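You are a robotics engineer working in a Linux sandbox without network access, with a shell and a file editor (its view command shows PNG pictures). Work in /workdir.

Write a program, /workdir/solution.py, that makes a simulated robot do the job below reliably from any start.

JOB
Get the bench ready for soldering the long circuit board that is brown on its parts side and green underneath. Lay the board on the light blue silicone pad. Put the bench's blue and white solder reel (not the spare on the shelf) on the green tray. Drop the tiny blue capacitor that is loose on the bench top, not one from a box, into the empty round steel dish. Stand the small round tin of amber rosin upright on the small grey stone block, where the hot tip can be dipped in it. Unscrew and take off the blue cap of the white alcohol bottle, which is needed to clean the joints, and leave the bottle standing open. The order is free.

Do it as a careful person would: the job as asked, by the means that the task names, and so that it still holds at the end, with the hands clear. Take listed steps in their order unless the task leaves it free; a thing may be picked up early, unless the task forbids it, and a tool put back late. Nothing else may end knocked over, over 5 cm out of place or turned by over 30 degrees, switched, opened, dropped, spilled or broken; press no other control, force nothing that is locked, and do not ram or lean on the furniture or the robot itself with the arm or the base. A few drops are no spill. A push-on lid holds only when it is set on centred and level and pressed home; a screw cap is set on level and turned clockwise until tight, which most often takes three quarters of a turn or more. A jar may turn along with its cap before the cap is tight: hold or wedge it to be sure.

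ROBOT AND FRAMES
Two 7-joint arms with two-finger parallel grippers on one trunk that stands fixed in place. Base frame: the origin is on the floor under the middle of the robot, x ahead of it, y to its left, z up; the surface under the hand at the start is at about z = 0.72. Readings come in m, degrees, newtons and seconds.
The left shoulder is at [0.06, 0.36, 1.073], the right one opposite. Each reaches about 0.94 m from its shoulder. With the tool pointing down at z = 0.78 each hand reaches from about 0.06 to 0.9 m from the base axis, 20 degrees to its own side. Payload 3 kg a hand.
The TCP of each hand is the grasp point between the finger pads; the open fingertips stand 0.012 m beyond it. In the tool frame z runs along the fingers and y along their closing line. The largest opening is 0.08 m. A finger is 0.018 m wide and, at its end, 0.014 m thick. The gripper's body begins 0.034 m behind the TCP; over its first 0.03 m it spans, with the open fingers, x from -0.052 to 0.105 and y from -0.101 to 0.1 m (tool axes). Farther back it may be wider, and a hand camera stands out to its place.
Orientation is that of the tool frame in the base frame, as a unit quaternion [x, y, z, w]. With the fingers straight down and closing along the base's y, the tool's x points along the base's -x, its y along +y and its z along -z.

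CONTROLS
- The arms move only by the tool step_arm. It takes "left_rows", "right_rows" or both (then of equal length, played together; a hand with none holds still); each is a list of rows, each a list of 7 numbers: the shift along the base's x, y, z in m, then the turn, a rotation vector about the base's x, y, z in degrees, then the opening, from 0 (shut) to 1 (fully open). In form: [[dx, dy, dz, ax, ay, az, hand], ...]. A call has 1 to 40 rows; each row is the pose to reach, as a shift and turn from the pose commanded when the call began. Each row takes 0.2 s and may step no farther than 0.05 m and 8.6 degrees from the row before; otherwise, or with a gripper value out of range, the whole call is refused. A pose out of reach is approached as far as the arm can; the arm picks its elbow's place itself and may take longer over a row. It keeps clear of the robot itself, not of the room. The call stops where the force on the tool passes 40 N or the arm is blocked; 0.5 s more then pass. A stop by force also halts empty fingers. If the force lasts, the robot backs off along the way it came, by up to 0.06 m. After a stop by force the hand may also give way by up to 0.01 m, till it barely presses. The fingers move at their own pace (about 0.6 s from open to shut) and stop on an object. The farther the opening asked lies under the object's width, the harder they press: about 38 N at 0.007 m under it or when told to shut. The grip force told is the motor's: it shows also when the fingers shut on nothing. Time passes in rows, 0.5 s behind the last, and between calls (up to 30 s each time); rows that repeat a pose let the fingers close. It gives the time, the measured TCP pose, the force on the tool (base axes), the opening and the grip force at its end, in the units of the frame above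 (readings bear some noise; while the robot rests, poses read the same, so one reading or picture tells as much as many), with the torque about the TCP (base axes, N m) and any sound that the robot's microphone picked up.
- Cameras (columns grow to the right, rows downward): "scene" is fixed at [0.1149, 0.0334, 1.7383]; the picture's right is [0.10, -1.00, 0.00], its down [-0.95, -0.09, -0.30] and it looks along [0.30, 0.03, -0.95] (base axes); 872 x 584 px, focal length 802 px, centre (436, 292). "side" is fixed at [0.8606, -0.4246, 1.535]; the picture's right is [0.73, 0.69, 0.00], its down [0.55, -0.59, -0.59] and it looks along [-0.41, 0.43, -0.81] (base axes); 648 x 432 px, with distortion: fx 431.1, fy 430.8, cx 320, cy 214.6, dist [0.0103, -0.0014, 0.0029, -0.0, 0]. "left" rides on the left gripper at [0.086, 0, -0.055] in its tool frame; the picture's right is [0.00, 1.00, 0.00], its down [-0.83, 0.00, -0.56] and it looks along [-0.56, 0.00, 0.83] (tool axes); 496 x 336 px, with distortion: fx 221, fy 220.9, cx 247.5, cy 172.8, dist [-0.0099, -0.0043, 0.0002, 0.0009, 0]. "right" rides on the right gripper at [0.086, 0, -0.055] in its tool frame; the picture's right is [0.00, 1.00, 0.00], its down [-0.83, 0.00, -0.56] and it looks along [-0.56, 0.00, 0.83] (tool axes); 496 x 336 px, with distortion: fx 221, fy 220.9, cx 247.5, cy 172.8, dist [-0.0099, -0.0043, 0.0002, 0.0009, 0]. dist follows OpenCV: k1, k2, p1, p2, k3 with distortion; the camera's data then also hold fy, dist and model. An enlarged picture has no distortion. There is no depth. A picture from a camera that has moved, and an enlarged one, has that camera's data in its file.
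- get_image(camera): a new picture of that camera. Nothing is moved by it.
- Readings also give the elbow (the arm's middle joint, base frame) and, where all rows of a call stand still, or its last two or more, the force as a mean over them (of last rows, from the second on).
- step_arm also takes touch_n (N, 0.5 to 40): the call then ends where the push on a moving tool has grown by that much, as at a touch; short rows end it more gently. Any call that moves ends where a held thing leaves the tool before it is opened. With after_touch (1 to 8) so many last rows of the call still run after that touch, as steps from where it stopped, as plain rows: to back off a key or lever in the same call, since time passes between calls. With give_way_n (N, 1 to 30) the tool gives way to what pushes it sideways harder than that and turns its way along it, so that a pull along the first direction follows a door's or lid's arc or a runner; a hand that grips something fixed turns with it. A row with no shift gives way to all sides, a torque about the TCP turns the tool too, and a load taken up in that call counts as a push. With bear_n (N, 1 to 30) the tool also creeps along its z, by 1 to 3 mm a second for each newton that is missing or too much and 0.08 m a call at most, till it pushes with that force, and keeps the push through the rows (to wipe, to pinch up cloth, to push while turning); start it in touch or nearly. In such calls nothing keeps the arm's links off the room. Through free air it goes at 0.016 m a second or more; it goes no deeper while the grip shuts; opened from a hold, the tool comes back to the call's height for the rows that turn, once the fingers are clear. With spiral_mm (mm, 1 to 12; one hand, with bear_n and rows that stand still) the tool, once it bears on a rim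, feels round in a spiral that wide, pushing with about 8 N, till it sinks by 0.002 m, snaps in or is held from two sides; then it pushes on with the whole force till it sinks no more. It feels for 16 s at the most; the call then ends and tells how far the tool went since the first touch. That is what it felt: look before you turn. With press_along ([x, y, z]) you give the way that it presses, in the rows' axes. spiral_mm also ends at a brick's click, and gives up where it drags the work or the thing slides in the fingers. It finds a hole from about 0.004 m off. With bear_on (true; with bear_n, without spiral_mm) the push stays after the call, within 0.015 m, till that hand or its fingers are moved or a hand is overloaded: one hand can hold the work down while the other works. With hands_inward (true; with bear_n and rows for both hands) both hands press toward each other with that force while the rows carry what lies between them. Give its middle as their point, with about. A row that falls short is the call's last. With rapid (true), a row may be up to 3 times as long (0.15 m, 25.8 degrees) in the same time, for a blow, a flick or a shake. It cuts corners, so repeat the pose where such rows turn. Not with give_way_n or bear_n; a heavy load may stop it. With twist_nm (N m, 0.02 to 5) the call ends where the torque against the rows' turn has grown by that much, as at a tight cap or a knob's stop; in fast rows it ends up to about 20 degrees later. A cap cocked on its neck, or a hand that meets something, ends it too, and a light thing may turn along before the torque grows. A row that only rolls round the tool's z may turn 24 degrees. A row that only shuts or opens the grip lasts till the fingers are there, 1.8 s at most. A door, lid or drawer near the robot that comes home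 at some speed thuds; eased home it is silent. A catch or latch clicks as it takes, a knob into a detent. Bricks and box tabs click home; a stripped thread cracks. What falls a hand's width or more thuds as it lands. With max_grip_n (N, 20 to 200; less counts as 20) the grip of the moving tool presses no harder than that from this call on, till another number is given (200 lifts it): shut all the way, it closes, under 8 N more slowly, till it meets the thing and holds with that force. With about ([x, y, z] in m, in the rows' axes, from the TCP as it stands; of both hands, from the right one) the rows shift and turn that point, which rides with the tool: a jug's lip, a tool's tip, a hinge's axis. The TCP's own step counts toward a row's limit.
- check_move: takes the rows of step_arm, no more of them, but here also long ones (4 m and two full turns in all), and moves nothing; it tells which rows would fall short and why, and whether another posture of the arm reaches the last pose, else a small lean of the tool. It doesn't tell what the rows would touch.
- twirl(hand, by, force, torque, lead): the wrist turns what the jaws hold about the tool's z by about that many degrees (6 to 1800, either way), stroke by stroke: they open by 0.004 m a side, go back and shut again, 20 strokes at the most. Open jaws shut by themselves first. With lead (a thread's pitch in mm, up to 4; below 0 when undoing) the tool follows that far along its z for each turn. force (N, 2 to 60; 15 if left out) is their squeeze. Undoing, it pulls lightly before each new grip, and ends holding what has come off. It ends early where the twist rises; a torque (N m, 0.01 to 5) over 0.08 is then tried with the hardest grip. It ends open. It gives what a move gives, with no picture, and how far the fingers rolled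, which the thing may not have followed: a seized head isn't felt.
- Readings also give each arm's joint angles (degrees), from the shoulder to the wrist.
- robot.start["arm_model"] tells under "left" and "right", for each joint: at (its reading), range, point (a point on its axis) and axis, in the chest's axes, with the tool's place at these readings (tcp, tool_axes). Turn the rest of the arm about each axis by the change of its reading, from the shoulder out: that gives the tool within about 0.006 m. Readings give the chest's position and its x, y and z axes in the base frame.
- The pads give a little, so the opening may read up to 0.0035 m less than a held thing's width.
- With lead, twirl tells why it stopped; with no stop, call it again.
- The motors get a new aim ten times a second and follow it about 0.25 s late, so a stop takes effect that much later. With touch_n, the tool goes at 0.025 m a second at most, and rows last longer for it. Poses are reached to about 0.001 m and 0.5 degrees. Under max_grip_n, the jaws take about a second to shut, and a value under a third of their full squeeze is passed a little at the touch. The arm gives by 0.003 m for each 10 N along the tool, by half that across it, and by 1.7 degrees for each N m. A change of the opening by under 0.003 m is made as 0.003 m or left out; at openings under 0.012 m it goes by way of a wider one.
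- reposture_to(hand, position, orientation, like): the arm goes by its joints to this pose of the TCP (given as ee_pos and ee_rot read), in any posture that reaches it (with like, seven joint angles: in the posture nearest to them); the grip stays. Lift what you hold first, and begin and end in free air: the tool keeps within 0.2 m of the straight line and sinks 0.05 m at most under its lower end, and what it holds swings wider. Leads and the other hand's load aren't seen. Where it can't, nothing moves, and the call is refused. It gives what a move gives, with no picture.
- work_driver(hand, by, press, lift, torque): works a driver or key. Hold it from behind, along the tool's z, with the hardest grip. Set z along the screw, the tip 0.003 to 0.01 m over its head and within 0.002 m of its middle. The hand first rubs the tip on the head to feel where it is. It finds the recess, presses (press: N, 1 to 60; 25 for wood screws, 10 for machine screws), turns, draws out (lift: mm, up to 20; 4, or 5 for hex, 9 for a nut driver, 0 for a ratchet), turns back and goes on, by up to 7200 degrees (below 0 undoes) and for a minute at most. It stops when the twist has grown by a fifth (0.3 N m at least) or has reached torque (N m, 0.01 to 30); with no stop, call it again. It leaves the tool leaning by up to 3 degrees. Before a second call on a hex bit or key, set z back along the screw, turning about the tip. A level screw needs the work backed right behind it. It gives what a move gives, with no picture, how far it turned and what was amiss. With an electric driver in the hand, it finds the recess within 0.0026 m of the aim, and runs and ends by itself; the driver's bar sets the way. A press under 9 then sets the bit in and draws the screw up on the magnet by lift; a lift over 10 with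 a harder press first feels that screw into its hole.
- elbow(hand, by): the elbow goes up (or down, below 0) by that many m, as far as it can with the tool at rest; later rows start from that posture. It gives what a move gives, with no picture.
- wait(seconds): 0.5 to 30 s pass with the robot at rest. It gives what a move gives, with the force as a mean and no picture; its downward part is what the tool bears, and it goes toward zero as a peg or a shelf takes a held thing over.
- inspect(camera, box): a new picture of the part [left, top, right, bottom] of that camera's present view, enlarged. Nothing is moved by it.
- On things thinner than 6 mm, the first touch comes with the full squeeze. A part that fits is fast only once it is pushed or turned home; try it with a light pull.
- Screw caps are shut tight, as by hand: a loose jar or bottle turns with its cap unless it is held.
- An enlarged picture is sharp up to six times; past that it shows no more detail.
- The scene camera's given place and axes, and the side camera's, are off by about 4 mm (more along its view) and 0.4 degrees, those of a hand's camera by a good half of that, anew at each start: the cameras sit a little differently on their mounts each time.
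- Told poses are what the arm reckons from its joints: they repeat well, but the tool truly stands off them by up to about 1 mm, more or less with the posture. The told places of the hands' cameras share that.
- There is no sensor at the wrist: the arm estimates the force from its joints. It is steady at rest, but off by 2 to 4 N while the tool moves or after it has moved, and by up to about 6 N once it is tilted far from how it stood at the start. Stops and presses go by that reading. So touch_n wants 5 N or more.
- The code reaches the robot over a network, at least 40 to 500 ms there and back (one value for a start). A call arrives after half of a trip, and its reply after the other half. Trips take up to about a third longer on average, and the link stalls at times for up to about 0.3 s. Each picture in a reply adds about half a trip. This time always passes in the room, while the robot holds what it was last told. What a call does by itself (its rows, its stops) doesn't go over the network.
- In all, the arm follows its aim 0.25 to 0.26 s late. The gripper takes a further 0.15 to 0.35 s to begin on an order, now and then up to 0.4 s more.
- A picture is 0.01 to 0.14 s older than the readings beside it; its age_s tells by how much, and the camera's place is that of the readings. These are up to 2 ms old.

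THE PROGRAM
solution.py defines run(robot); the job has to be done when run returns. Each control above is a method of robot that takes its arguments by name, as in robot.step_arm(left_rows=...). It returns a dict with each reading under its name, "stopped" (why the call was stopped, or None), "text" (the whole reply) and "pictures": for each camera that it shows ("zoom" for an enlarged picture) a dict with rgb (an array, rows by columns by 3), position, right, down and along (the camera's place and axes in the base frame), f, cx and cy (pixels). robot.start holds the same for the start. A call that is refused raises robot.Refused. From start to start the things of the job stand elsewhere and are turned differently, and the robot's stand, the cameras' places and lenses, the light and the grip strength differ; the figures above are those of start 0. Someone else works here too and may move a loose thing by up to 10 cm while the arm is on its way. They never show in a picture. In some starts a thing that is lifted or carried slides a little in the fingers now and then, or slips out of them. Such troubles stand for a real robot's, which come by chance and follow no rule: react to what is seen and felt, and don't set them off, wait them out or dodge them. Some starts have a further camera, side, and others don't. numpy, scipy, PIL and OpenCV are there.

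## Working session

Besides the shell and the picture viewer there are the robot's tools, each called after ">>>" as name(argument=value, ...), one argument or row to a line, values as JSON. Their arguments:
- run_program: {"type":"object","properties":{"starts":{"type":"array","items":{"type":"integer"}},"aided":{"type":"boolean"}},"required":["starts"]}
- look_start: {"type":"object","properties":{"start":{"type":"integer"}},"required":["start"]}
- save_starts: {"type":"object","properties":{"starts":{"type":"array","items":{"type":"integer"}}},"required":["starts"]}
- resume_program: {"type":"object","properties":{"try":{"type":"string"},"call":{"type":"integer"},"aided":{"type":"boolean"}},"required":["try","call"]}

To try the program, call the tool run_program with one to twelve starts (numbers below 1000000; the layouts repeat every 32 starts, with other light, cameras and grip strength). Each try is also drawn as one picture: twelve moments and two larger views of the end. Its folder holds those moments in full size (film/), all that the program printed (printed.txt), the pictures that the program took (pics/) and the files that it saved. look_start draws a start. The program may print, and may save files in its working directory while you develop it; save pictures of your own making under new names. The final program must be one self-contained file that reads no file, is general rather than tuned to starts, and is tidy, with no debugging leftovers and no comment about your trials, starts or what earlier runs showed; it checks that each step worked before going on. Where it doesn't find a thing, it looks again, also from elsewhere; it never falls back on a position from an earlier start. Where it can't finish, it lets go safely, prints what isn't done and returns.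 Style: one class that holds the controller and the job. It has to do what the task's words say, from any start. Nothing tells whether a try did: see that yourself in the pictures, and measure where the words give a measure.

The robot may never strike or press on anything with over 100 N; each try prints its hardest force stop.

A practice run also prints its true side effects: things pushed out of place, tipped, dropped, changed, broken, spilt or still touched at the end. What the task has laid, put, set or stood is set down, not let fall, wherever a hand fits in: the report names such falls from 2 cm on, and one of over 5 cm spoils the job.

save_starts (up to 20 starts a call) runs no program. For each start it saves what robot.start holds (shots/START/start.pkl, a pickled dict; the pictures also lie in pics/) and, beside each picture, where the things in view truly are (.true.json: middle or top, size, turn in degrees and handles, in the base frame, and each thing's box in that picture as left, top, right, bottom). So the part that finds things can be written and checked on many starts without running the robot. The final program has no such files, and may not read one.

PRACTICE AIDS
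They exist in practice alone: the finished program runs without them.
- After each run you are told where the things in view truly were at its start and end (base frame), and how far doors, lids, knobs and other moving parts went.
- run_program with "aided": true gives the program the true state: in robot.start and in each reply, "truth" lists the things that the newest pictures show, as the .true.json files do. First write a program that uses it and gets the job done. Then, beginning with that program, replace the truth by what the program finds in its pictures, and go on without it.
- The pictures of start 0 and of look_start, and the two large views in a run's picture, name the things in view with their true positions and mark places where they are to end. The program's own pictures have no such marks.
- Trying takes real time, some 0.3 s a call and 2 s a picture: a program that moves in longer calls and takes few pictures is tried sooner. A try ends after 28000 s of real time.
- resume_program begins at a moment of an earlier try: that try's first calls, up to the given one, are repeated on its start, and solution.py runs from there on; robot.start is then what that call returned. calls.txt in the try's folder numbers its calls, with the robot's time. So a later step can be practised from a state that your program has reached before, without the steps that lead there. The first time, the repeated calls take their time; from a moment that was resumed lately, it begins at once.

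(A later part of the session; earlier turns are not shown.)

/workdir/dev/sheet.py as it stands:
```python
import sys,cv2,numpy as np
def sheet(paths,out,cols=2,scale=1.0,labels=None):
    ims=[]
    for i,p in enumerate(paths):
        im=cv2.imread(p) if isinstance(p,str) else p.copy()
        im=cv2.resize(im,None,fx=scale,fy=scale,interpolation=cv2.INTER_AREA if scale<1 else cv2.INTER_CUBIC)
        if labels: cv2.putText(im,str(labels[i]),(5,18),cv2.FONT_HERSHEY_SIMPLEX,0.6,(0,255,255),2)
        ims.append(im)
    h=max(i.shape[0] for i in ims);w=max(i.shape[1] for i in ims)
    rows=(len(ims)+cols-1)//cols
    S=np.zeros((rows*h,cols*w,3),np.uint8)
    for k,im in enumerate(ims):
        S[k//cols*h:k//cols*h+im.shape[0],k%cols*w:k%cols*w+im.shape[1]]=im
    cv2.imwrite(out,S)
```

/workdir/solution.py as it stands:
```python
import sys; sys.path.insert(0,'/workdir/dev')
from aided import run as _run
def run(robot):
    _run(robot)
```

>>> run_program(
  starts=[139,143,153,154,155,156,157,158,159,132],
  aided=true,
)

```text
start 139: the program ran to its end; ended at 398 s after 181 calls; force stops 0; side effects: none; picture: runs/016_start139/film.png
truly, at the start (base frame, m): green control board middle [0.425, 0.125, 0.728], turned -62.0 degrees; blue silicone heat pad middle [0.427, -0.118, 0.724], turned 176.0 degrees; solder reel middle [0.531, -0.14, 0.73], turned -15.0 degrees; green tray top [0.474, -0.283, 0.722], turned 7.0 degrees; steel dish middle [0.47, 0.291, 0.736], turned -153.0 degrees; rosin tin middle [0.809, -0.225, 0.732], turned -155.0 degrees; grey abrasive block middle [0.912, -0.094, 0.727], turned -7.0 degrees; alcohol bottle middle [0.54, 0.032, 0.781], turned -17.0 degrees; gun trigger middle [0.688, 0.221, 0.746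], slid to -0.0 (shut 0.0, open 0.005); red test probe middle [0.632, 0.314, 0.725], turned -92.0 degrees; black test probe middle [0.612, 0.332, 0.725], turned -99.0 degrees; alcohol bottle cap middle [0.54, 0.032, 0.838], turned -17.0 degrees; soldering gun middle [0.7, 0.211, 0.746], turned 85.0 degrees; blue screwdriver middle [0.854, 0.249, 0.726], turned 0.0 degrees; soldering gun cord middle [0.706, -0.295, 0.725]; green tray middle [0.474, -0.283, 0.727], turned 7.0 degrees
truly, at the end (base frame, m): green control board middle [0.427, -0.117, 0.736], turned -94.0 degrees; blue silicone heat pad middle [0.427, -0.118, 0.724], turned 176.0 degrees; solder reel middle [0.482, -0.288, 0.732], turned -35.0 degrees; green tray top [0.474, -0.283, 0.722], turned 7.0 degrees; steel dish middle [0.468, 0.288, 0.736], turned -152.0 degrees; rosin tin middle [0.913, -0.093, 0.746], turned -125.0 degrees; grey abrasive block middle [0.912, -0.094, 0.727], turned -7.0 degrees; alcohol bottle middle [0.54, 0.032, 0.781], turned -17.0 degrees
truly, parts that move: gun trigger slides from 0 (shut) to 5 (open) mm: -0 at the start, -0 to -0 on the way, -0 at the end; long-nose pliers handle turns from 0 (shut) to 38 (open) degrees: -0 at the start, -0 to -0 on the way, -0 at the end; right crocodile clip turns from 0 (shut) to 24 (open) degrees: -0 at the start, -0 to -0 on the way, -0 at the end; right clip arm turns from 0 (shut) to 60 (open) degrees: -0 at the start, -0 to -0 on the way, -0 at the end; tweezers leg turns from 0 (shut) to 3 (open) degrees: -0 at the start, -0 to -0 on the way, -0 at the end; red socket switch turns from -12 (shut) to 12 (open) degrees: 12 at the start, 12 to 12 on the way, 12 at the end
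28 survey
28 PLAN reel l t0 a0.00 -40>-59 m-0.5
47 PLAN boar l t0 a0.00 297>265 m-0.7
67 PLAN capa r t0 a0.00 0>0 m-2.4
87 ## CONFIRM capacitor True 0.16/1.4 moved 3.5
87 PLAN tin r t42 a0.00 165>195 m-11.0
107 PLAN cap r t0 a0.00 -105>0 m-0.5
180 survey bottle 0.38 pad 0.42
The bench is ready.
real 510 s, clock 398

start 143: the program ran to its end; ended at 375 s after 183 calls; force stops 0; side effects: none; picture: runs/016_start143/film.png
truly, at the start (base frame, m): green control board middle [0.517, 0.182, 0.728], turned -51.0 degrees; blue silicone heat pad middle [0.503, -0.08, 0.724], turned 11.0 degrees; solder reel middle [0.622, -0.089, 0.73], turned 28.0 degrees; green tray top [0.555, -0.295, 0.722], turned 3.0 degrees; new blue capacitor middle [0.59, 0.411, 0.726], turned -148.0 degrees; steel dish middle [0.462, 0.366, 0.736], turned 160.0 degrees; rosin tin middle [0.905, -0.122, 0.732], turned -95.0 degrees; grey abrasive block middle [0.687, -0.348, 0.727], turned -100.0 degrees; alcohol bottle middle [0.641, -0.176, 0.781], turned -178.0 degrees; alcohol bottle cap middle [0.641, -0.176, 0.838], turned -178.0 degrees; bulged capacitor middle [0.535, 0.15, 0.728], turned -51.0 degrees; green tray middle [0.555, -0.295, 0.727], turned 3.0 degrees; gun trigger middle [0.799, 0.195, 0.746], slid to -0.0 (shut 0.0, open 0.005); black test probe middle [0.73, 0.311, 0.725], turned -103.0 degrees; red test probe middle [0.75, 0.291, 0.725], turned -96.0 degrees; soldering gun middle [0.811, 0.184, 0.746], turned 81.0 degrees
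truly, at the end (base frame, m): green control board middle [0.506, -0.079, 0.736], turned -79.0 degrees; blue silicone heat pad middle [0.503, -0.08, 0.724], turned 11.0 degrees; solder reel middle [0.563, -0.288, 0.732], turned 30.0 degrees; green tray top [0.555, -0.295, 0.722], turned 3.0 degrees; new blue capacitor middle [0.462, 0.366, 0.73], turned -152.0 degrees; steel dish middle [0.462, 0.366, 0.736], turned 160.0 degrees; rosin tin middle [0.687, -0.347, 0.746], turned -80.0 degrees; grey abrasive block middle [0.687, -0.348, 0.727], turned -100.0 degrees; alcohol bottle middle [0.64, -0.176, 0.781], turned -176.0 degrees
truly, parts that move: gun trigger slides from 0 (shut) to 5 (open) mm: -0 at the start, -0 to -0 on the way, -0 at the end; tweezers leg turns from 0 (shut) to 3 (open) degrees: -0 at the start, -0 to -0 on the way, -0 at the end; red socket switch turns from -12 (shut) to 12 (open) degrees: 12 at the start, 12 to 12 on the way, 12 at the end
28 survey
28 PLAN boar l t0 a0.00 309>281 m-0.4
48 PLAN reel r t15 a0.00 59>59 m-0.8
59 WAY len 0.33 of 0.19, high 0.088, 17 rows, 0.8s
68 PLAN capa l t0 a0.00 60>59 m-2.5
88 PLAN tin r t50 a0.00 -135>-120 m-4.9
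108 PLAN cap l t0 a0.00 90>0 m-0.4
182 survey pad 0.40
The bench is ready.
real 499 s, clock 374

start 153: the program ran to its end; ended at 407 s after 180 calls; force stops 0; side effects: none; picture: runs/016_start153/film.png
truly, at the start (base frame, m): green control board middle [0.386, -0.029, 0.728], turned 123.0 degrees; blue silicone heat pad middle [0.377, -0.206, 0.724], turned -122.0 degrees; solder reel middle [0.505, -0.24, 0.73], turned 22.0 degrees; green tray top [0.422, -0.353, 0.722], turned -5.0 degrees; new blue capacitor middle [0.544, 0.028, 0.726], turned 145.0 degrees; steel dish middle [0.44, 0.304, 0.736], turned -114.0 degrees; rosin tin middle [0.818, -0.322, 0.732], turned -143.0 degrees; grey abrasive block middle [0.695, -0.256, 0.727], turned 6.0 degrees; alcohol bottle middle [0.473, 0.123, 0.781], turned 59.0 degrees; alcohol bottle cap middle [0.473, 0.123, 0.838], turned 59.0 degrees; gun trigger middle [0.734, 0.097, 0.746], slid to -0.0 (shut 0.0, open 0.005); red test probe middle [0.699, 0.2, 0.725], turned -104.0 degrees; black test probe middle [0.682, 0.221, 0.725], turned -111.0 degrees; soldering gun middle [0.744, 0.085, 0.746], turned 73.0 degrees; green tray middle [0.422, -0.353, 0.727], turned -5.0 degrees; soldering gun cord middle [0.647, -0.411, 0.725]
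truly, at the end (base frame, m): green control board middle [0.376, -0.203, 0.736], turned 148.0 degrees; blue silicone heat pad middle [0.378, -0.207, 0.724], turned -122.0 degrees; solder reel middle [0.433, -0.347, 0.732], turned 37.0 degrees; green tray top [0.422, -0.353, 0.722], turned -5.0 degrees; new blue capacitor middle [0.44, 0.306, 0.73], turned 160.0 degrees; steel dish middle [0.44, 0.305, 0.736], turned -114.0 degrees; rosin tin middle [0.695, -0.253, 0.746], turned -128.0 degrees; grey abrasive block middle [0.696, -0.255, 0.727], turned 6.0 degrees; alcohol bottle middle [0.473, 0.123, 0.781], turned 60.0 degrees
truly, parts that move: gun trigger slides from 0 (shut) to 5 (open) mm: -0 at the start, -0 to -0 on the way, -0 at the end; right crocodile clip turns from 0 (shut) to 24 (open) degrees: -0 at the start, -0 to -0 on the way, -0 at the end; tweezers leg turns from 0 (shut) to 3 (open) degrees: -0 at the start, -0 to -0 on the way, -0 at the end
28 survey
28 PLAN boar l t0 a0.00 303>328 m-0.5
48 PLAN tin r t15 a0.00 135>150 m-0.6
68 PLAN reel r t25 a0.00 31>45 m-2.0
87 PLAN capa r t0 a0.00 165>179 m-2.2
106 PLAN cap r t0 a0.00 -105>0 m-0.9
179 survey
The bench is ready.
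real 542 s, clock 406

start 154: the program ran to its end; ended at 326 s after 178 calls; force stops 0; side effects: none; picture: runs/016_start154/film.png
truly, at the start (base frame, m): green control board middle [0.437, 0.061, 0.728], turned 15.0 degrees; blue silicone heat pad middle [0.381, -0.061, 0.724], turned 0.0 degrees; solder reel middle [0.455, -0.205, 0.73], turned -174.0 degrees; green tray top [0.415, -0.318, 0.722], turned -4.0 degrees; new blue capacitor middle [0.609, 0.263, 0.726], turned 58.0 degrees; steel dish middle [0.525, 0.288, 0.736], turned -118.0 degrees; rosin tin middle [0.66, -0.164, 0.732], turned 28.0 degrees; grey abrasive block middle [0.757, -0.344, 0.727], turned -40.0 degrees; alcohol bottle middle [0.508, -0.053, 0.781], turned -141.0 degrees; alcohol bottle cap middle [0.508, -0.053, 0.838], turned -141.0 degrees; green tray middle [0.415, -0.318, 0.727], turned -4.0 degrees; soldering gun cord middle [0.64, -0.373, 0.725]; bulged capacitor middle [0.473, 0.064, 0.728], turned 15.0 degrees; gun trigger middle [0.721, 0.136, 0.746], slid to -0.0 (shut 0.0, open 0.005); black test probe middle [0.667, 0.26, 0.725], turned -110.0 degrees; red test probe middle [0.684, 0.238, 0.725], turned -103.0 degrees
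truly, at the end (base frame, m): green control board middle [0.381, -0.061, 0.736], turned 74.0 degrees; blue silicone heat pad middle [0.381, -0.061, 0.724], turned 0.0 degrees; solder reel middle [0.407, -0.325, 0.732], turned -137.0 degrees; green tray top [0.415, -0.318, 0.722], turned -4.0 degrees; new blue capacitor middle [0.524, 0.287, 0.73], turned 58.0 degrees; steel dish middle [0.525, 0.287, 0.736], turned -118.0 degrees; rosin tin middle [0.755, -0.341, 0.746], turned 13.0 degrees; grey abrasive block middle [0.758, -0.344, 0.727], turned -40.0 degrees; alcohol bottle middle [0.509, -0.053, 0.781], turned -141.0 degrees
truly, parts that move: gun trigger slides from 0 (shut) to 5 (open) mm: -0 at the start, -0 to -0 on the way, -0 at the end; right crocodile clip turns from 0 (shut) to 24 (open) degrees: -0 at the start, -0 to -0 on the way, -0 at the end; right clip arm turns from 0 (shut) to 60 (open) degrees: -0 at the start, -0 to -0 on the way, -0 at the end; red socket switch turns from -12 (shut) to 12 (open) degrees: 12 at the start, 12 to 12 on the way, 12 at the end; long-nose pliers handle turns from 0 (shut) to 38 (open) degrees: -0 at the start, -0 to -0 on the way, -0 at the end
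28 survey
28 PLAN tin r t0 a0.00 -30>-45 m-0.1
46 PLAN reel l t0 a0.00 -156>-119 m-1.0
66 PLAN boar l t0 a0.02 195>254 m-2.0
84 PLAN capa l t0 a0.00 -30>-30 m-2.2
103 PLAN cap l t0 a0.00 105>0 m-0.6
177 survey pad 0.42
The bench is ready.
real 453 s, clock 326

start 155: the program ran to its end; ended at 412 s after 182 calls; force stops 0; side effects: none; picture: runs/016_start155/film.png
truly, at the start (base frame, m): green control board middle [0.487, 0.099, 0.728], turned -101.0 degrees; blue silicone heat pad middle [0.417, -0.15, 0.724], turned -98.0 degrees; solder reel middle [0.516, -0.214, 0.73], turned -50.0 degrees; green tray top [0.45, -0.328, 0.722], turned -6.0 degrees; new blue capacitor middle [0.435, 0.206, 0.726], turned 87.0 degrees; steel dish middle [0.474, 0.311, 0.736], turned 38.0 degrees; rosin tin middle [0.602, -0.24, 0.732], turned -73.0 degrees; grey abrasive block middle [0.704, -0.41, 0.727], turned -57.0 degrees; alcohol bottle middle [0.483, -0.06, 0.781], turned 127.0 degrees; green tray middle [0.45, -0.328, 0.727], turned -6.0 degrees; alcohol bottle cap middle [0.483, -0.06, 0.838], turned 127.0 degrees; bulged capacitor middle [0.475, 0.064, 0.728], turned -101.0 degrees; gun trigger middle [0.772, 0.115, 0.746], slid to -0.0 (shut 0.0, open 0.005); black test probe middle [0.722, 0.24, 0.725], turned -112.0 degrees; red test probe middle [0.738, 0.218, 0.725], turned -105.0 degrees; soldering gun cord middle [0.673, -0.391, 0.725]
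truly, at the end (base frame, m): green control board middle [0.418, -0.149, 0.736], turned 171.0 degrees; blue silicone heat pad middle [0.417, -0.15, 0.724], turned -98.0 degrees; solder reel middle [0.456, -0.339, 0.732], turned -60.0 degrees; green tray top [0.447, -0.332, 0.722], turned -8.0 degrees; new blue capacitor middle [0.477, 0.309, 0.73], turned 103.0 degrees; steel dish middle [0.474, 0.311, 0.736], turned 38.0 degrees; rosin tin middle [0.706, -0.409, 0.746], turned -89.0 degrees; grey abrasive block middle [0.705, -0.41, 0.727], turned -57.0 degrees; alcohol bottle middle [0.482, -0.06, 0.781], turned 127.0 degrees
truly, parts that move: gun trigger slides from 0 (shut) to 5 (open) mm: -0 at the start, -0 to -0 on the way, -0 at the end; red socket switch turns from -12 (shut) to 12 (open) degrees: 12 at the start, 12 to 12 on the way, 12 at the end
28 survey
28 PLAN tin r t0 a0.00 165>150 m-0.3
46 PLAN reel r t0 a0.00 113>104 m-1.1
65 PLAN boar l t0 a0.04 259>170 m-1.8
76 WAY len 0.54 of 0.32, high 0.138, 29 rows, 0.4s
89 PLAN capa l t0 a0.00 30>44 m-3.0
108 PLAN cap l t0 a0.00 105>0 m-0.6
181 survey pad 0.39
The bench is ready.
real 552 s, clock 412

start 156: the program ran to its end; ended at 379 s after 179 calls; force stops 0; side effects: none; picture: runs/016_start156/film.png
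truly, at the start (base frame, m): green control board middle [0.438, 0.079, 0.728], turned 62.0 degrees; blue silicone heat pad middle [0.524, -0.211, 0.724], turned -102.0 degrees; solder reel middle [0.518, -0.064, 0.73], turned -76.0 degrees; green tray top [0.47, -0.331, 0.722], turned 2.0 degrees; new blue capacitor middle [0.586, 0.054, 0.726], turned 33.0 degrees; steel dish middle [0.392, 0.333, 0.736], turned 126.0 degrees; rosin tin middle [0.692, -0.039, 0.732], turned -139.0 degrees; grey abrasive block middle [0.739, -0.121, 0.727], turned 96.0 degrees; alcohol bottle middle [0.368, -0.111, 0.781], turned -84.0 degrees; black test probe middle [0.66, 0.27, 0.725], turned -104.0 degrees; red test probe middle [0.678, 0.251, 0.725], turned -97.0 degrees; gun trigger middle [0.726, 0.153, 0.746], slid to -0.0 (shut 0.0, open 0.005); bulged capacitor middle [0.46, 0.108, 0.728], turned 62.0 degrees; soldering gun middle [0.737, 0.142, 0.746], turned 80.0 degrees; soldering gun cord middle [0.7, -0.362, 0.725]; green tray middle [0.47, -0.331, 0.727], turned 2.0 degrees
truly, at the end (base frame, m): green control board middle [0.522, -0.21, 0.736], turned -11.0 degrees; blue silicone heat pad middle [0.524, -0.211, 0.724], turned -102.0 degrees; solder reel middle [0.469, -0.343, 0.732], turned -102.0 degrees; green tray top [0.47, -0.331, 0.722], turned 2.0 degrees; new blue capacitor middle [0.401, 0.333, 0.73], turned 63.0 degrees; steel dish middle [0.393, 0.332, 0.736], turned 125.0 degrees; rosin tin middle [0.739, -0.121, 0.746], turned -138.0 degrees; grey abrasive block middle [0.739, -0.121, 0.727], turned 96.0 degrees; alcohol bottle middle [0.368, -0.112, 0.781], turned -75.0 degrees
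truly, parts that move: gun trigger slides from 0 (shut) to 5 (open) mm: -0 at the start, -0 to -0 on the way, -0 at the end; long-nose pliers handle turns from 0 (shut) to 38 (open) degrees: -0 at the start, -0 to -0 on the way, -0 at the end; right crocodile clip turns from 0 (shut) to 24 (open) degrees: -0 at the start, -0 to -0 on the way, -0 at the end; right clip arm turns from 0 (shut) to 60 (open) degrees: -0 at the start, -0 to -0 on the way, -0 at the end; tweezers leg turns from 0 (shut) to 3 (open) degrees: -0 at the start, -0 to -0 on the way, -0 at the end
28 survey
28 PLAN tin r t0 a0.00 15>15 m-0.3
46 PLAN reel r t0 a0.00 -230>-255 m-0.7
65 PLAN boar r t0 a-0.02 62>-11 m-1.5
85 PLAN capa r t0 a0.00 -180>-150 m-3.1
104 PLAN cap l t0 a0.00 105>0 m-4.0
178 survey
The bench is ready.
real 521 s, clock 379

start 157: the program ran to its end; ended at 355 s after 180 calls; force stops 1, the hardest at 40 N; side effects: none; picture: runs/016_start157/film.png
truly, at the start (base frame, m): green control board middle [0.577, 0.222, 0.728], turned 91.0 degrees; blue silicone heat pad middle [0.421, 0.146, 0.724], turned 117.0 degrees; solder reel middle [0.429, -0.098, 0.73], turned -165.0 degrees; green tray top [0.454, -0.309, 0.722], turned -6.0 degrees; new blue capacitor middle [0.525, -0.013, 0.726], turned 110.0 degrees; steel dish middle [0.489, 0.327, 0.736], turned -167.0 degrees; rosin tin middle [0.597, -0.011, 0.732], turned 70.0 degrees; grey abrasive block middle [0.761, -0.33, 0.727], turned 129.0 degrees; alcohol bottle middle [0.541, -0.157, 0.781], turned 142.0 degrees; alcohol bottle cap middle [0.541, -0.157, 0.838], turned 142.0 degrees; bulged capacitor middle [0.583, 0.258, 0.728], turned 91.0 degrees; gun trigger middle [0.772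, 0.136, 0.746], slid to -0.0 (shut 0.0, open 0.005); black test probe middle [0.722, 0.261, 0.725], turned -112.0 degrees; red test probe middle [0.738, 0.239, 0.725], turned -105.0 degrees; soldering gun cord middle [0.678, -0.371, 0.725]; soldering gun middle [0.782, 0.124, 0.746], turned 73.0 degrees
truly, at the end (base frame, m): green control board middle [0.424, 0.144, 0.736], turned 27.0 degrees; blue silicone heat pad middle [0.421, 0.146, 0.724], turned 117.0 degrees; solder reel middle [0.445, -0.301, 0.732], turned 140.0 degrees; green tray top [0.454, -0.309, 0.722], turned -6.0 degrees; new blue capacitor middle [0.488, 0.327, 0.73], turned 141.0 degrees; steel dish middle [0.489, 0.327, 0.736], turned -167.0 degrees; rosin tin middle [0.761, -0.331, 0.746], turned 41.0 degrees; grey abrasive block middle [0.762, -0.33, 0.727], turned 129.0 degrees; alcohol bottle middle [0.54, -0.158, 0.781], turned 142.0 degrees
truly, parts that move: gun trigger slides from 0 (shut) to 5 (open) mm: -0 at the start, -0 to -0 on the way, -0 at the end; red socket switch turns from -12 (shut) to 12 (open) degrees: 12 at the start, 12 to 12 on the way, 12 at the end; long-nose pliers handle turns from 0 (shut) to 38 (open) degrees: -0 at the start, -0 to -0 on the way, -0 at the end
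28 survey
28 PLAN tin r t0 a0.00 0>-29 m-0.1
46 PLAN boar l t0 a0.00 271>206 m-0.8
67 PLAN reel l t0 a0.00 -18>-75 m-0.9
86 PLAN capa l t0 a0.00 -30>0 m-2.3
105 PLAN cap l t0 a0.00 90>0 m-0.7
179 survey pad 0.38
The bench is ready.
real 467 s, clock 354

start 158: the program ran to its end; ended at 344 s after 179 calls; force stops 0; side effects: none; picture: runs/016_start158/film.png
truly, at the start (base frame, m): green control board middle [0.478, 0.159, 0.728], turned 63.0 degrees; blue silicone heat pad middle [0.396, -0.098, 0.724], turned 86.0 degrees; solder reel middle [0.496, -0.133, 0.73], turned 115.0 degrees; green tray top [0.42, -0.261, 0.722], turned 1.0 degrees; new blue capacitor middle [0.327, 0.338, 0.726], turned 150.0 degrees; steel dish middle [0.446, 0.393, 0.736], turned -89.0 degrees; rosin tin middle [0.633, -0.018, 0.732], turned -53.0 degrees; grey abrasive block middle [0.703, -0.214, 0.727], turned 170.0 degrees; alcohol bottle middle [0.513, -0.025, 0.781], turned -166.0 degrees; alcohol bottle cap middle [0.513, -0.025, 0.838], turned -166.0 degrees; gun trigger middle [0.679, 0.221, 0.746], slid to -0.0 (shut 0.0, open 0.005); bulged capacitor middle [0.5, 0.189, 0.728], turned 63.0 degrees; soldering gun middle [0.69, 0.21, 0.746], turned 80.0 degrees; soldering gun cord middle [0.65, -0.294, 0.725]; red test probe middle [0.632, 0.319, 0.725], turned -98.0 degrees; black test probe middle [0.614, 0.339, 0.725], turned -105.0 degrees
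truly, at the end (base frame, m): green control board middle [0.395, -0.097, 0.736], turned -3.0 degrees; blue silicone heat pad middle [0.396, -0.098, 0.724], turned 86.0 degrees; solder reel middle [0.417, -0.249, 0.732], turned 106.0 degrees; green tray top [0.42, -0.261, 0.722], turned 1.0 degrees; new blue capacitor middle [0.446, 0.393, 0.73], turned 105.0 degrees; steel dish middle [0.446, 0.393, 0.736], turned -89.0 degrees; rosin tin middle [0.703, -0.214, 0.746], turned -68.0 degrees; grey abrasive block middle [0.703, -0.214, 0.727], turned 170.0 degrees; alcohol bottle middle [0.513, -0.025, 0.781], turned -166.0 degrees
truly, parts that move: gun trigger slides from 0 (shut) to 5 (open) mm: -0 at the start, -0 to -0 on the way, -0 at the end; right crocodile clip turns from 0 (shut) to 24 (open) degrees: -0 at the start, -0 to -0 on the way, -0 at the end; right clip arm turns from 0 (shut) to 60 (open) degrees: -0 at the start, -0 to -0 on the way, -0 at the end; long-nose pliers handle turns from 0 (shut) to 38 (open) degrees: -0 at the start, -0 to -0 on the way, -0 at the end; stand lens turns from 0 (shut) to 70 (open) degrees: 0 at the start, 0 to 0 on the way, 0 at the end; tweezers leg turns from 0 (shut) to 3 (open) degrees: -0 at the start, -0 to -0 on the way, -0 at the end; red socket switch turns from -12 (shut) to 12 (open) degrees: 12 at the start, 12 to 12 on the way, 12 at the end
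28 survey
28 PLAN tin r t0 a0.00 -180>-195 m-0.0
46 PLAN reel l t0 a0.00 -66>-75 m-0.4
66 PLAN boar l t0 a0.00 242>176 m-0.6
86 PLAN capa l t15 a0.00 45>0 m-5.1
105 PLAN cap l t0 a0.00 105>0 m-0.4
178 survey
The bench is ready.
real 473 s, clock 344

start 159: the program ran to its end; ended at 396 s after 180 calls; force stops 0; side effects: none; picture: runs/016_start159/film.png
truly, at the start (base frame, m): green control board middle [0.404, 0.096, 0.728], turned -175.0 degrees; blue silicone heat pad middle [0.505, -0.023, 0.724], turned -172.0 degrees; solder reel middle [0.493, -0.131, 0.73], turned 95.0 degrees; green tray top [0.401, -0.271, 0.722], turned -2.0 degrees; new blue capacitor middle [0.432, 0.027, 0.726], turned 156.0 degrees; steel dish middle [0.331, 0.221, 0.736], turned 22.0 degrees; rosin tin middle [0.719, -0.147, 0.732], turned 82.0 degrees; grey abrasive block middle [0.796, -0.223, 0.727], turned 99.0 degrees; alcohol bottle middle [0.461, 0.181, 0.781], turned -112.0 degrees; alcohol bottle cap middle [0.461, 0.181, 0.838], turned -112.0 degrees; soldering gun cord middle [0.628, -0.316, 0.725]; green tray middle [0.401, -0.271, 0.727], turned -2.0 degrees; bulged capacitor middle [0.368, 0.099, 0.728], turned -175.0 degrees; soldering gun plug middle [0.86, -0.313, 0.757], turned -92.0 degrees; gun trigger middle [0.684, 0.197, 0.746], slid to -0.0 (shut 0.0, open 0.005); black test probe middle [0.624, 0.318, 0.725], turned -107.0 degrees
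truly, at the end (base frame, m): green control board middle [0.507, -0.023, 0.736], turned 97.0 degrees; blue silicone heat pad middle [0.505, -0.023, 0.724], turned -172.0 degrees; solder reel middle [0.402, -0.257, 0.732], turned 89.0 degrees; green tray top [0.401, -0.271, 0.722], turned -2.0 degrees; new blue capacitor middle [0.33, 0.221, 0.73], turned 170.0 degrees; steel dish middle [0.331, 0.221, 0.736], turned 22.0 degrees; rosin tin middle [0.797, -0.223, 0.746], turned 82.0 degrees; grey abrasive block middle [0.796, -0.223, 0.727], turned 99.0 degrees; alcohol bottle middle [0.462, 0.182, 0.781], turned -105.0 degrees
truly, parts that move: gun trigger slides from 0 (shut) to 5 (open) mm: -0 at the start, -0 to -0 on the way, -0 at the end; right crocodile clip turns from 0 (shut) to 24 (open) degrees: -0 at the start, -0 to -0 on the way, -0 at the end; right clip arm turns from 0 (shut) to 60 (open) degrees: -0 at the start, -0 to -0 on the way, -0 at the end; stand lens turns from 0 (shut) to 70 (open) degrees: 0 at the start, 0 to 0 on the way, 0 at the end; tweezers leg turns from 0 (shut) to 3 (open) degrees: -0 at the start, -0 to -0 on the way, -0 at the end
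28 survey
28 PLAN reel l t0 a0.00 -82>-89 m-0.2
47 PLAN tin r t0 a0.00 105>105 m-0.4
67 PLAN boar r t0 a0.02 184>97 m-1.4
87 PLAN capa r t0 a0.00 0>15 m-1.9
106 ## CONFIRM capacitor True 0.16/0.7 moved 0.0
106 PLAN cap r t0 a0.00 -105>0 m-1.6
179 survey pad 0.44
The bench is ready.
real 549 s, clock 396

start 132: the program ran to its end; ended at 424 s after 185 calls; force stops 0; side effects: none; picture: runs/016_start132/film.png
truly, at the start (base frame, m): green control board middle [0.341, 0.11, 0.728], turned -154.0 degrees; blue silicone heat pad middle [0.354, -0.164, 0.724], turned -150.0 degrees; solder reel middle [0.458, -0.195, 0.73], turned 74.0 degrees; green tray top [0.406, -0.32, 0.722], turned 2.0 degrees; new blue capacitor middle [0.389, 0.304, 0.726], turned -3.0 degrees; steel dish middle [0.319, 0.278, 0.736], turned -85.0 degrees; rosin tin middle [0.689, -0.027, 0.732], turned 95.0 degrees; grey abrasive block middle [0.79, -0.29, 0.727], turned -111.0 degrees; alcohol bottle middle [0.475, -0.105, 0.781], turned -122.0 degrees; gun trigger middle [0.659, 0.165, 0.746], slid to -0.0 (shut 0.0, open 0.005); red test probe middle [0.611, 0.263, 0.725], turned -97.0 degrees; black test probe middle [0.592, 0.282, 0.725], turned -104.0 degrees; soldering gun middle [0.67, 0.154, 0.746], turned 80.0 degrees; alcohol bottle cap middle [0.475, -0.105, 0.838], turned -122.0 degrees; soldering gun cord middle [0.636, -0.35, 0.725]; bulged capacitor middle [0.306, 0.1, 0.728], turned -154.0 degrees
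truly, at the end (base frame, m): green control board middle [0.355, -0.165, 0.736], turned 150.0 degrees; blue silicone heat pad middle [0.354, -0.164, 0.724], turned -150.0 degrees; solder reel middle [0.405, -0.307, 0.732], turned 94.0 degrees; green tray top [0.406, -0.32, 0.722], turned 2.0 degrees; new blue capacitor middle [0.329, 0.277, 0.73], turned -4.0 degrees; steel dish middle [0.321, 0.278, 0.736], turned -86.0 degrees; rosin tin middle [0.79, -0.289, 0.746], turned 17.0 degrees; grey abrasive block middle [0.79, -0.29, 0.727], turned -111.0 degrees; alcohol bottle middle [0.474, -0.106, 0.781], turned -121.0 degrees
truly, parts that move: gun trigger slides from 0 (shut) to 5 (open) mm: -0 at the start, -0 to -0 on the way, -0 at the end; right crocodile clip turns from 0 (shut) to 24 (open) degrees: -0 at the start, -0 to -0 on the way, -0 at the end; right clip arm turns from 0 (shut) to 60 (open) degrees: -0 at the start, -0 to -0 on the way, -0 at the end; stand lens turns from 0 (shut) to 70 (open) degrees: 0 at the start, 0 to 0 on the way, 0 at the end; left crocodile clip turns from 0 (shut) to 24 (open) degrees: -0 at the start, -0 to -0 on the way, -0 at the end; tweezers leg turns from 0 (shut) to 3 (open) degrees: -0 at the start, -0 to -0 on the way, -0 at the end; red socket switch turns from -12 (shut) to 12 (open) degrees: 12 at the start, 12 to 12 on the way, 12 at the end
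28 survey
28 PLAN reel l t0 a0.00 221>240 m-1.0
47 PLAN boar l t0 a0.00 26>-30 m-1.9
67 PLAN capa r t0 a0.00 -165>-165 m-2.2
87 PLAN tin r t42 a0.00 -135>150 m-3.6
110 PLAN cap l t0 a0.00 105>0 m-0.7
184 survey pad 0.44
The bench is ready.
real 567 s, clock 424
```

```bash
cd /workdir && cp dev/job.py solution.py; dev/lg runs/016_start157 330 | sed 's/ q [-0-9 ]*/ /' | grep -n -i -B7 -A7 "40 N\|passe" | cut -c1-300 | head -40; grep "leant\|heard" runs/016*/log.txt | cut -c1-60,150-400
```

```text
(no output)
```

```bash
cd /workdir && grep -n -i "stop" runs/016_start157/log.txt | cut -c1-420 | head -8
```

```text
87:62 125 step l 11 [0.4251, 0.1447, 0.7411] F [0.4, 1.6, 1.2] w 0.0486 35 q 18 27 7 147 -26 7 -103 stops so far: 1, the hardest at 40 N stopped in row 10 (left hand): the force on the tool passed its limit at 40 N (the readings are from after the stop); the commanded pose is now the measured one
89:63 126 step l 2 [0.4248, 0.1445, 0.741] F [-1.9, 0.7, 1.3] w 0.0486 35 q 18 27 7 147 -26 8 -103 stops so far: 1, the hardest at 40 N
90:64 128 step l 3 [0.4247, 0.1445, 0.7411] F [-2.0, 0.8, 1.5] w 0.0598 0 q 18 27 7 147 -26 8 -103 stops so far: 1, the hardest at 40 N
91:65 130 step l 4 [0.4248, 0.1446, 0.7789] F [-1.5, 2.2, -1.8] w 0.0598 0 q 12 20 14 149 -22 13 -107 stops so far: 1, the hardest at 40 N
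92:66 131 step l 3 [0.4245, 0.1446, 0.8236] F [0.0, 0.7, -0.1] w 0.0598 0 q 6 11 22 151 -14 19 -114 stops so far: 1, the hardest at 40 N
96:68 136 step l 6 [0.424, 0.145, 0.999] F [-1.0, 1.7, -1.1] w 0.0598 0 q 6 -18 25 147 10 49 -131 stops so far: 1, the hardest at 40 N
97:69 141 repo l 0 [0.4402, -0.0953, 1.0003] F [0.2, 0.4, 1.3] w 0.0598 0 q 49 12 1 114 -0 54 32 stops so far: 1, the hardest at 40 N
98:70 143 step l 6 [0.4395, -0.0957, 0.8546] F [-1.5, 0.9, 0.2] w 0.0598 0 q 49 26 1 118 -1 36 32 stops so far: 1, the hardest at 40 N
```

```bash
cd /workdir && sed -n 70,92p runs/016_start157/log.txt | cut -c1-170; for r in runs/016_start1{43,53,54,55,56}; do grep -A40 "PLAN boar" $r/log.txt | grep "TOUCH\|stopped" | cut -c1-170; done; cd dev; python - <<'E'
from sheet import sheet
p='../runs/015_start139/pics/%03d_zoom.png'
sheet([p%i for i in (67,70,77,89,97,99,105,113)],'../view/a.png',4,0.62,[67,70,77,89,97,99,105,113])
E
```

```text
53 107 step l 7 [0.5791, 0.2235, 0.762] F [-2.1, 0.9, 2.1] w 0.0621 0 q 13 32 1 128 -2 20 -73
54 inspect left sight board 0.95 times
## CONFIRM board True 0.69/1.6 moved 0.0
55 112 step l 18 [0.5791, 0.2235, 0.7326] F [-0.9, 0.7, 1.1] w 0.0621 0 q 13 36 1 126 -2 18 -73 TOUCH row 18
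56 114 step l 3 [0.579, 0.2235, 0.7326] F [-1.2, 1.1, 1.1] w 0.0486 35 q 13 36 1 126 -2 18 -73
      * green control board [0.579, 0.222, 0.728] 91.0 0
57 115 step l 5 [0.5785, 0.2231, 0.7589] F [-1.0, -0.1, -0.6] w 0.0486 35 q 13 32 2 128 -2 20 -73
      * green control board [0.578, 0.222, 0.754] 91.0 0
WAY len 0.20 of 0.20, high 0.038, 11 rows, 0.4s
58 119 step l 13 [0.4632, 0.0614, 0.7698] F [-1.0, 0.6, 1.0] w 0.0486 35 q 18 28 15 134 -22 19 -101
      * green control board [0.462, 0.061, 0.765] 27.0 0
59 inspect left sight pad 1.23 times
## CONFIRM pad True 0.73/4.2 moved 4.1
WAY len 0.09 of 0.09, high 0.038, 5 rows, 0.5s
60 122 step l 7 [0.4251, 0.1449, 0.7531] F [-2.0, 0.9, 1.0] w 0.0486 35 q 16 24 9 148 -25 9 -104
      * green control board [0.424, 0.144, 0.748] 27.0 0
61 123 step l 2 [0.4251, 0.1449, 0.753] F [-1.9, 0.9, 1.0] w 0.0486 36 q 16 24 9 148 -25 9 -104
62 125 step l 11 [0.4251, 0.1447, 0.7411] F [0.4, 1.6, 1.2] w 0.0486 35 q 18 27 7 147 -26 7 -103 stops so far: 1, the hardest at 40 N stopped in row 10 (left hand): the f
      * green control board [0.424, 0.144, 0.736] 27.0 0
63 126 step l 2 [0.4248, 0.1445, 0.741] F [-1.9, 0.7, 1.3] w 0.0486 35 q 18 27 7 147 -26 8 -103 stops so far: 1, the hardest at 40 N
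64 128 step l 3 [0.4247, 0.1445, 0.7411] F [-2.0, 0.8, 1.5] w 0.0598 0 q 18 27 7 147 -26 8 -103 stops so far: 1, the hardest at 40 N
65 130 step l 4 [0.4248, 0.1446, 0.7789] F [-1.5, 2.2, -1.8] w 0.0598 0 q 12 20 14 149 -22 13 -107 stops so far: 1, the hardest at 40 N
66 131 step l 3 [0.4245, 0.1446, 0.8236] F [0.0, 0.7, -0.1] w 0.0598 0 q 6 11 22 151 -14 19 -114 stops so far: 1, the hardest at 40 N
36 75 step l 18 [0.5167, 0.1834, 0.7325] F [-0.4, -2.1, -0.8] w 0.0621 0 q 21 32 0 135 -1 12 -29 TOUCH row 18
43 89 step l 11 [0.5054, -0.0779, 0.7401] F [-0.5, -2.0, -0.7] w 0.0486 42 q 37 44 7 107 -10 29 -27 TOUCH row 10
36 84 step l 18 [0.3865, -0.0283, 0.733] F [1.1, -0.7, 1.4] w 0.062 0 q 49 34 1 132 -2 14 -5 TOUCH row 17
43 98 step l 11 [0.3753, -0.2024, 0.7409] F [0.2, -0.2, 3.1] w 0.0488 36 q 63 46 -2 102 3 32 27 TOUCH row 9 
74 140 step l 18 [0.4172, 0.055, 0.7328] F [1.2, 0.7, 1.4] w 0.062 0 q 39 31 1 139 -4 10 -121 TOUCH row 17
79 151 step l 11 [0.3758, -0.0806, 0.7404] F [0.6, 0.1, 0.9] w 0.0488 43 q 64 36 -8 125 14 20 -61 TOUCH row 8 
74 172 step l 18 [0.4774, 0.0609, 0.7321] F [-0.3, 1.5, 1.0] w 0.062 0 q 35 34 1 131 -1 15 -65 TOUCH row 18
82 192 step l 11 [0.3787, -0.1418, 0.7476] F [-0.3, 3.5, -0.5] w 0.0487 43 q 40 42 17 114 -24 28 -115 TOUCH row 6 
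83 193 step l 8 [0.3796, -0.1423, 0.7463] F [-0.3, 0.4, -1.2] w 0.0487 43 q 39 42 17 114 -24 28 -116 TOUCH row 3 
84 195 step l 8 [0.3788, -0.1426, 0.7444] F [-0.6, 1.8, 0.3] w 0.0487 42 q 40 42 17 113 -25 28 -115 TOUCH row 4 
73 156 step r 18 [0.4301, 0.0615, 0.7326] F [-0.7, 1.6, -0.5] w 0.0624 0 q 48 38 1 121 -1 21 -12 TOUCH row 17
80 170 step r 11 [0.5032, -0.2062, 0.7405] F [0.0, 0.2, 0.0] w 0.0488 43 q 32 30 -9 139 21 12 15 TOUCH row 9 
```

View /workdir/view/a.png

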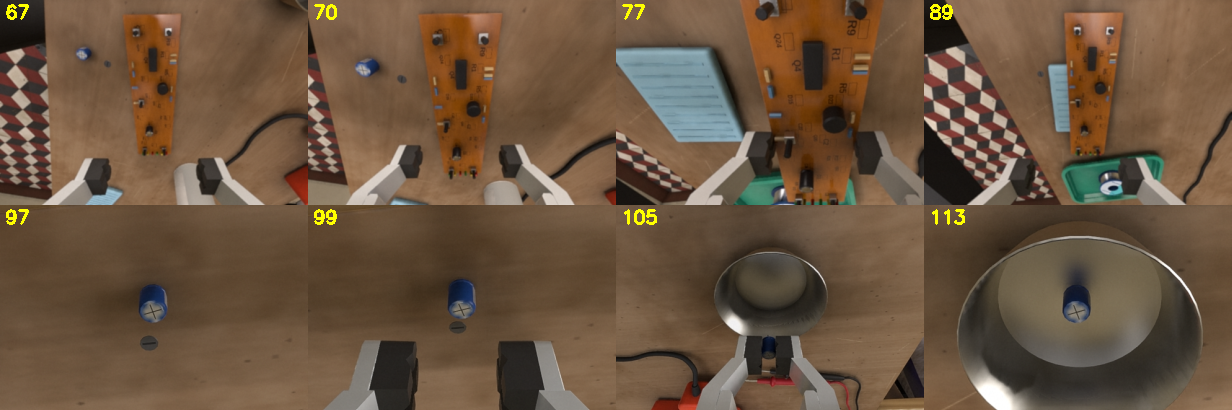

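```bash
cd /workdir/dev && cat > e6.py <<'E'
from job import *
def run(robot):
    def show(r,t=''): print(t,r['clock'],r['left_ee_pos'],r['left_contact_force'],r['left_moment'],r['stopped'])
    show(robot.start)
    def rows(dz,pace,**k):
        n=int(np.ceil(abs(dz)/pace));R=[[0,0,dz*(i+1)/n,0,0,0,0] for i in range(n)];return robot.step_arm(left_rows=R+R[-1:],**k)
    def to(z,r): return rows(z-r['left_ee_pos'][2],0.005)
    r=rows(-0.019,0.002,touch_n=5);show(r,'same')
    for pace in (0.002,0.002,0.0015,0.001,0.001,0.003,0.005):
        r=to(0.75,r);r=rows(-0.016,pace,touch_n=5);show(r,pace)
    r=to(0.743,r)
    for i in range(7): r=rows(-0.001,0.001);show(r,'mm')
    print(r['text'])
E
./use e6
```

```text
(no output)
```

>>> resume_program(
  try="016_start157",
  call=61,
)

```text
start 157: the program ran to its end; ended at 159 s after 23 calls; force stops 1, the hardest at 40 N; side effects: control board is still touched; heat pad is still touched; picture: runs/017_start157/film.png
truly, at the start (base frame, m): green control board middle [0.577, 0.222, 0.728], turned 91.0 degrees; blue silicone heat pad middle [0.421, 0.146, 0.724], turned 117.0 degrees; solder reel middle [0.429, -0.098, 0.73], turned -165.0 degrees; green tray top [0.454, -0.309, 0.722], turned -6.0 degrees; new blue capacitor middle [0.525, -0.013, 0.726], turned 110.0 degrees; steel dish middle [0.489, 0.327, 0.736], turned -167.0 degrees; rosin tin middle [0.597, -0.011, 0.732], turned 70.0 degrees; grey abrasive block middle [0.761, -0.33, 0.727], turned 129.0 degrees; alcohol bottle middle [0.541, -0.157, 0.781], turned 142.0 degrees; alcohol bottle cap middle [0.541, -0.157, 0.838], turned 142.0 degrees; bulged capacitor middle [0.583, 0.258, 0.728], turned 91.0 degrees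; gun trigger middle [0.772, 0.136, 0.746], slid to -0.0 (shut 0.0, open 0.005); black test probe middle [0.722, 0.261, 0.725], turned -112.0 degrees; red test probe middle [0.738, 0.239, 0.725], turned -105.0 degrees; soldering gun cord middle [0.678, -0.371, 0.725]; soldering gun middle [0.782, 0.124, 0.746], turned 73.0 degrees
truly, at the end (base frame, m): green control board middle [0.424, 0.143, 0.735], turned 26.0 degrees; blue silicone heat pad middle [0.422, 0.144, 0.724], turned 116.0 degrees; solder reel middle [0.429, -0.098, 0.73], turned -165.0 degrees; green tray top [0.454, -0.309, 0.722], turned -6.0 degrees; new blue capacitor middle [0.525, -0.013, 0.726], turned 110.0 degrees; steel dish middle [0.489, 0.327, 0.736], turned -167.0 degrees; rosin tin middle [0.761, -0.331, 0.746], turned 41.0 degrees; grey abrasive block middle [0.762, -0.33, 0.727], turned 129.0 degrees; alcohol bottle middle [0.541, -0.157, 0.781], turned 142.0 degrees; bulged capacitor middle [0.459, 0.154, 0.735], turned 26.0 degrees; black test probe middle [0.722, 0.261, 0.725], turned -112.0 degrees; red test probe middle [0.738, 0.239, 0.725], turned -105.0 degrees; alcohol bottle cap middle [0.541, -0.157, 0.838], turned 142.0 degrees; gun trigger middle [0.772, 0.136, 0.746], slid to -0.0 (shut 0.0, open 0.005); soldering gun middle [0.782, 0.124, 0.746], turned 73.0 degrees
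truly, parts that move: gun trigger slides from 0 (shut) to 5 (open) mm: -0 at the start, -0 to -0 on the way, -0 at the end; tweezers leg turns from 0 (shut) to 3 (open) degrees: -0 at the start, -0 to -0 on the way, -0 at the end; red socket switch turns from -12 (shut) to 12 (open) degrees: 12 at the start, 12 to 12 on the way, 12 at the end; long-nose pliers handle turns from 0 (shut) to 38 (open) degrees: -0 at the start, -0 to -0 on the way, -0 at the end
04, -0.3, -0.04] stopped in row 9 (left hand): the force on the tool changed by as much as was asked; the commanded pose now lies on the row's line, as far along as the tool got
0.001 140.1 [0.4256, 0.145, 0.7405] [-0.6, 0.4, 1.4] [0.08, -0.3, -0.21] stopped in row 12 (left hand): the force on the tool changed by as much as was asked; the commanded pose now lies on the row's line, as far along as the tool got
0.001 144.4 [0.4258, 0.1448, 0.7402] [-0.9, 1.2, 1.7] [-0.01, -0.26, -0.18] stopped in row 12 (left hand): the force on the tool changed by as much as was asked; the commanded pose now lies on the row's line, as far along as the tool got
0.003 147.6 [0.4256, 0.1447, 0.7402] [-1.7, 1.6, 0.9] [0.01, -0.45, -0.09] stopped in row 6 (left hand): the force on the tool changed by as much as was asked; the commanded pose now lies on the row's line, as far along as the tool got
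0.005 150.4 [0.4258, 0.1441, 0.7403] [-2.3, 1.3, 4.7] [0.08, -0.27, -0.19] stopped in row 5 (left hand): the force on the tool changed by as much as was asked; the commanded pose now lies on the row's line, as far along as the tool got
mm 152.5 [0.4259, 0.1442, 0.7417] [-0.1, 0.2, 0.9] [0.18, -0.09, -0.14] None
mm 153.6 [0.4257, 0.1443, 0.7408] [-0.1, 0.2, 1.2] [0.05, -0.15, -0.12] None
mm 154.7 [0.4257, 0.1443, 0.7404] [-0.6, -0.3, 1.4] [0.07, -0.21, -0.13] None
mm 155.7 [0.4257, 0.1443, 0.7403] [-1.3, 0.1, 4.3] [0.06, -0.23, -0.15] None
mm 156.8 [0.4257, 0.1442, 0.7402] [-2.2, 1.0, 7.3] [0.05, -0.21, -0.13] None
mm 157.9 [0.4256, 0.1442, 0.7401] [-3.0, 1.4, 10.1] [0.04, -0.21, -0.14] None
mm 158.9 [0.4256, 0.1442, 0.7401] [-3.5, 1.9, 12.9] [0.06, -0.18, -0.12] None
clock: 158.9
left_ee_pos: [0.4256, 0.1442, 0.7401]
left_ee_rot: [0.974, 0.227, 0.001, 0.0]
left_contact_force: [-3.5, 1.9, 12.9]
left_moment: [0.06, -0.18, -0.12]
left_gripper_width: 0.0486
left_finger_force: 35.1
left_joint angles: [16.8, 27.0, 8.0, 146.3, -28.2, 7.7, -101.9]
left_elbow: [0.2639, 0.287, 1.3171]
right_ee_pos: [0.3294, -0.6, 1.1001]
right_ee_rot: [0.002, 1.0, 0.001, 0.0]
right_contact_force: [-1.1, 0.3, 1.4]
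right_moment: [-0.12, -0.02, -0.01]
right_gripper_width: 0.0518
right_finger_force: 0.1
right_joint angles: [-42.6, -34.8, 0.8, 147.5, 0.5, 67.3, -41.9]
right_elbow: [-0.0219, -0.2827, 1.3798]
left joints allow a turn about the tool's z of: [130.0, -290.0]
chest position: [-0.0004, -0.0003, 1.073]
chest axes: [[1.0, 0.0, 0.0002], [0.0, 1.0, 0.0], [-0.0002, 0.0, 1.0]]
stops so far: 1, the hardest at 40 N
```

```bash
cd /workdir && cp dev/job.py solution.py; head -6 runs/017_start157/printed.txt | cut -c1-190; grep "reel\b.*\*\|tray" runs/016_start155/log.txt | head; grep -B12 -A6 "\* green tray" runs/016_start155/log.txt | cut -c1-130 | head -40
```

```text
 122.8 [0.4251, 0.1448, 0.7527] [-1.9, 0.9, 1.0] [0.09, -0.45, -0.08] None
same 125.2 [0.4255, 0.1446, 0.7403] [-0.4, 0.8, 0.5] [-0.05, -0.21, -0.22] stopped in row 9 (left hand): the force on the tool passed its limit at 40 N (the readings are from after the stop)
0.002 128.6 [0.4253, 0.1441, 0.7406] [0.5, 1.1, 2.8] [0.12, -0.28, -0.19] stopped in row 7 (left hand): the force on the tool changed by as much as was asked; the commanded pose now lies on 
0.002 132.0 [0.4257, 0.1447, 0.7403] [-0.5, -0.6, 0.6] [0.14, -0.32, -0.05] stopped in row 7 (left hand): the force on the tool changed by as much as was asked; the commanded pose now lies o
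0.0015 135.8 [0.4257, 0.1447, 0.7403] [-0.6, 0.4, 1.2] [-0.04, -0.3, -0.04] stopped in row 9 (left hand): the force on the tool changed by as much as was asked; the commanded pose now lies o
0.001 140.1 [0.4256, 0.145, 0.7405] [-0.6, 0.4, 1.4] [0.08, -0.3, -0.21] stopped in row 12 (left hand): the force on the tool changed by as much as was asked; the commanded pose now lies on 
## SURVEY cap^ 0.84/0.8 bott 0.00/0.8 pad 0.91/0.3 boar 0.67/1.1 tray 0.77/0.7 reel 0.93/1.0 bloc 0.85/1.2 tin 0.78/0.3 dish 0.84/0.7 capa 0.78/1.1
58 inspect right sight tray 0.95 times
## CONFIRM tray True 0.35/1.5 moved 1.9
      * green tray [0.447, -0.332, 0.727] -8.0 0
## SURVEY cap 0.87/1.0 bott 0.60/1.6 pad 0.39/1.1 boar^ 0.59/1.3 tray 0.69/0.3 reel^ 0.92/2.0 bloc 0.74/2.0 tin^ 0.74/0.8 dish 0.78/0.7 capa^ 0.60/1.4
73 inspect left sight board 0.95 times
## CONFIRM board True 0.44/7.2 moved 6.3
74 172 step l 18 [0.4774, 0.0609, 0.7321] F [-0.3, 1.5, 1.0] w 0.062 0 q 35 34 1 131 -1 15 -65 TOUCH row 18
75 174 step l 3 [0.4774, 0.0609, 0.7322] F [0.0, 1.1, 0.4] w 0.0487 43 q 35 34 1 131 -1 15 -65
76 176 step l 5 [0.4769, 0.0598, 0.7589] F [-0.5, 2.3, -0.7] w 0.0487 43 q 35 30 1 132 -1 18 -64
      * green control board [0.485, 0.098, 0.755] -102.0 0
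## WAY len 0.54 of 0.32, high 0.138, 29 rows, 0.4s
77 181 step l 21 [0.6044, -0.0993, 0.7593] F [1.1, 2.2, -0.2] w 0.0487 42 q 26 56 17 83 -21 44 -138
      * green control board [0.644, -0.106, 0.749] 171.0 7
78 185 step l 15 [0.3621, -0.2369, 0.7701] F [-0.3, 1.4, -1.6] w 0.0487 43 q 46 48 19 96 -23 39 -112
      * green control board [0.402, -0.244, 0.76] 171.0 7
      * solder reel [0.456, -0.339, 0.732] -60.0 0
      * green tray [0.447, -0.332, 0.727] -8.0 0
79 inspect left sight pad 1.02 times
## CONFIRM pad True 0.58/2.1 moved 1.8
WAY len 0.10 of 0.10, high 0.038, 5 rows, 0.3s
80 188 step l 7 [0.3791, -0.1417, 0.7534] F [-1.4, 1.3, 1.0] w 0.0487 42 q 39 41 17 114 -24 29 -116
      * green control board [0.419, -0.149, 0.742] 171.0 8
81 190 step l 2 [0.379, -0.1418, 0.7534] F [-1.4, 1.3, 1.0] w 0.0487 43 q 39 41 17 114 -24 29 -116
```

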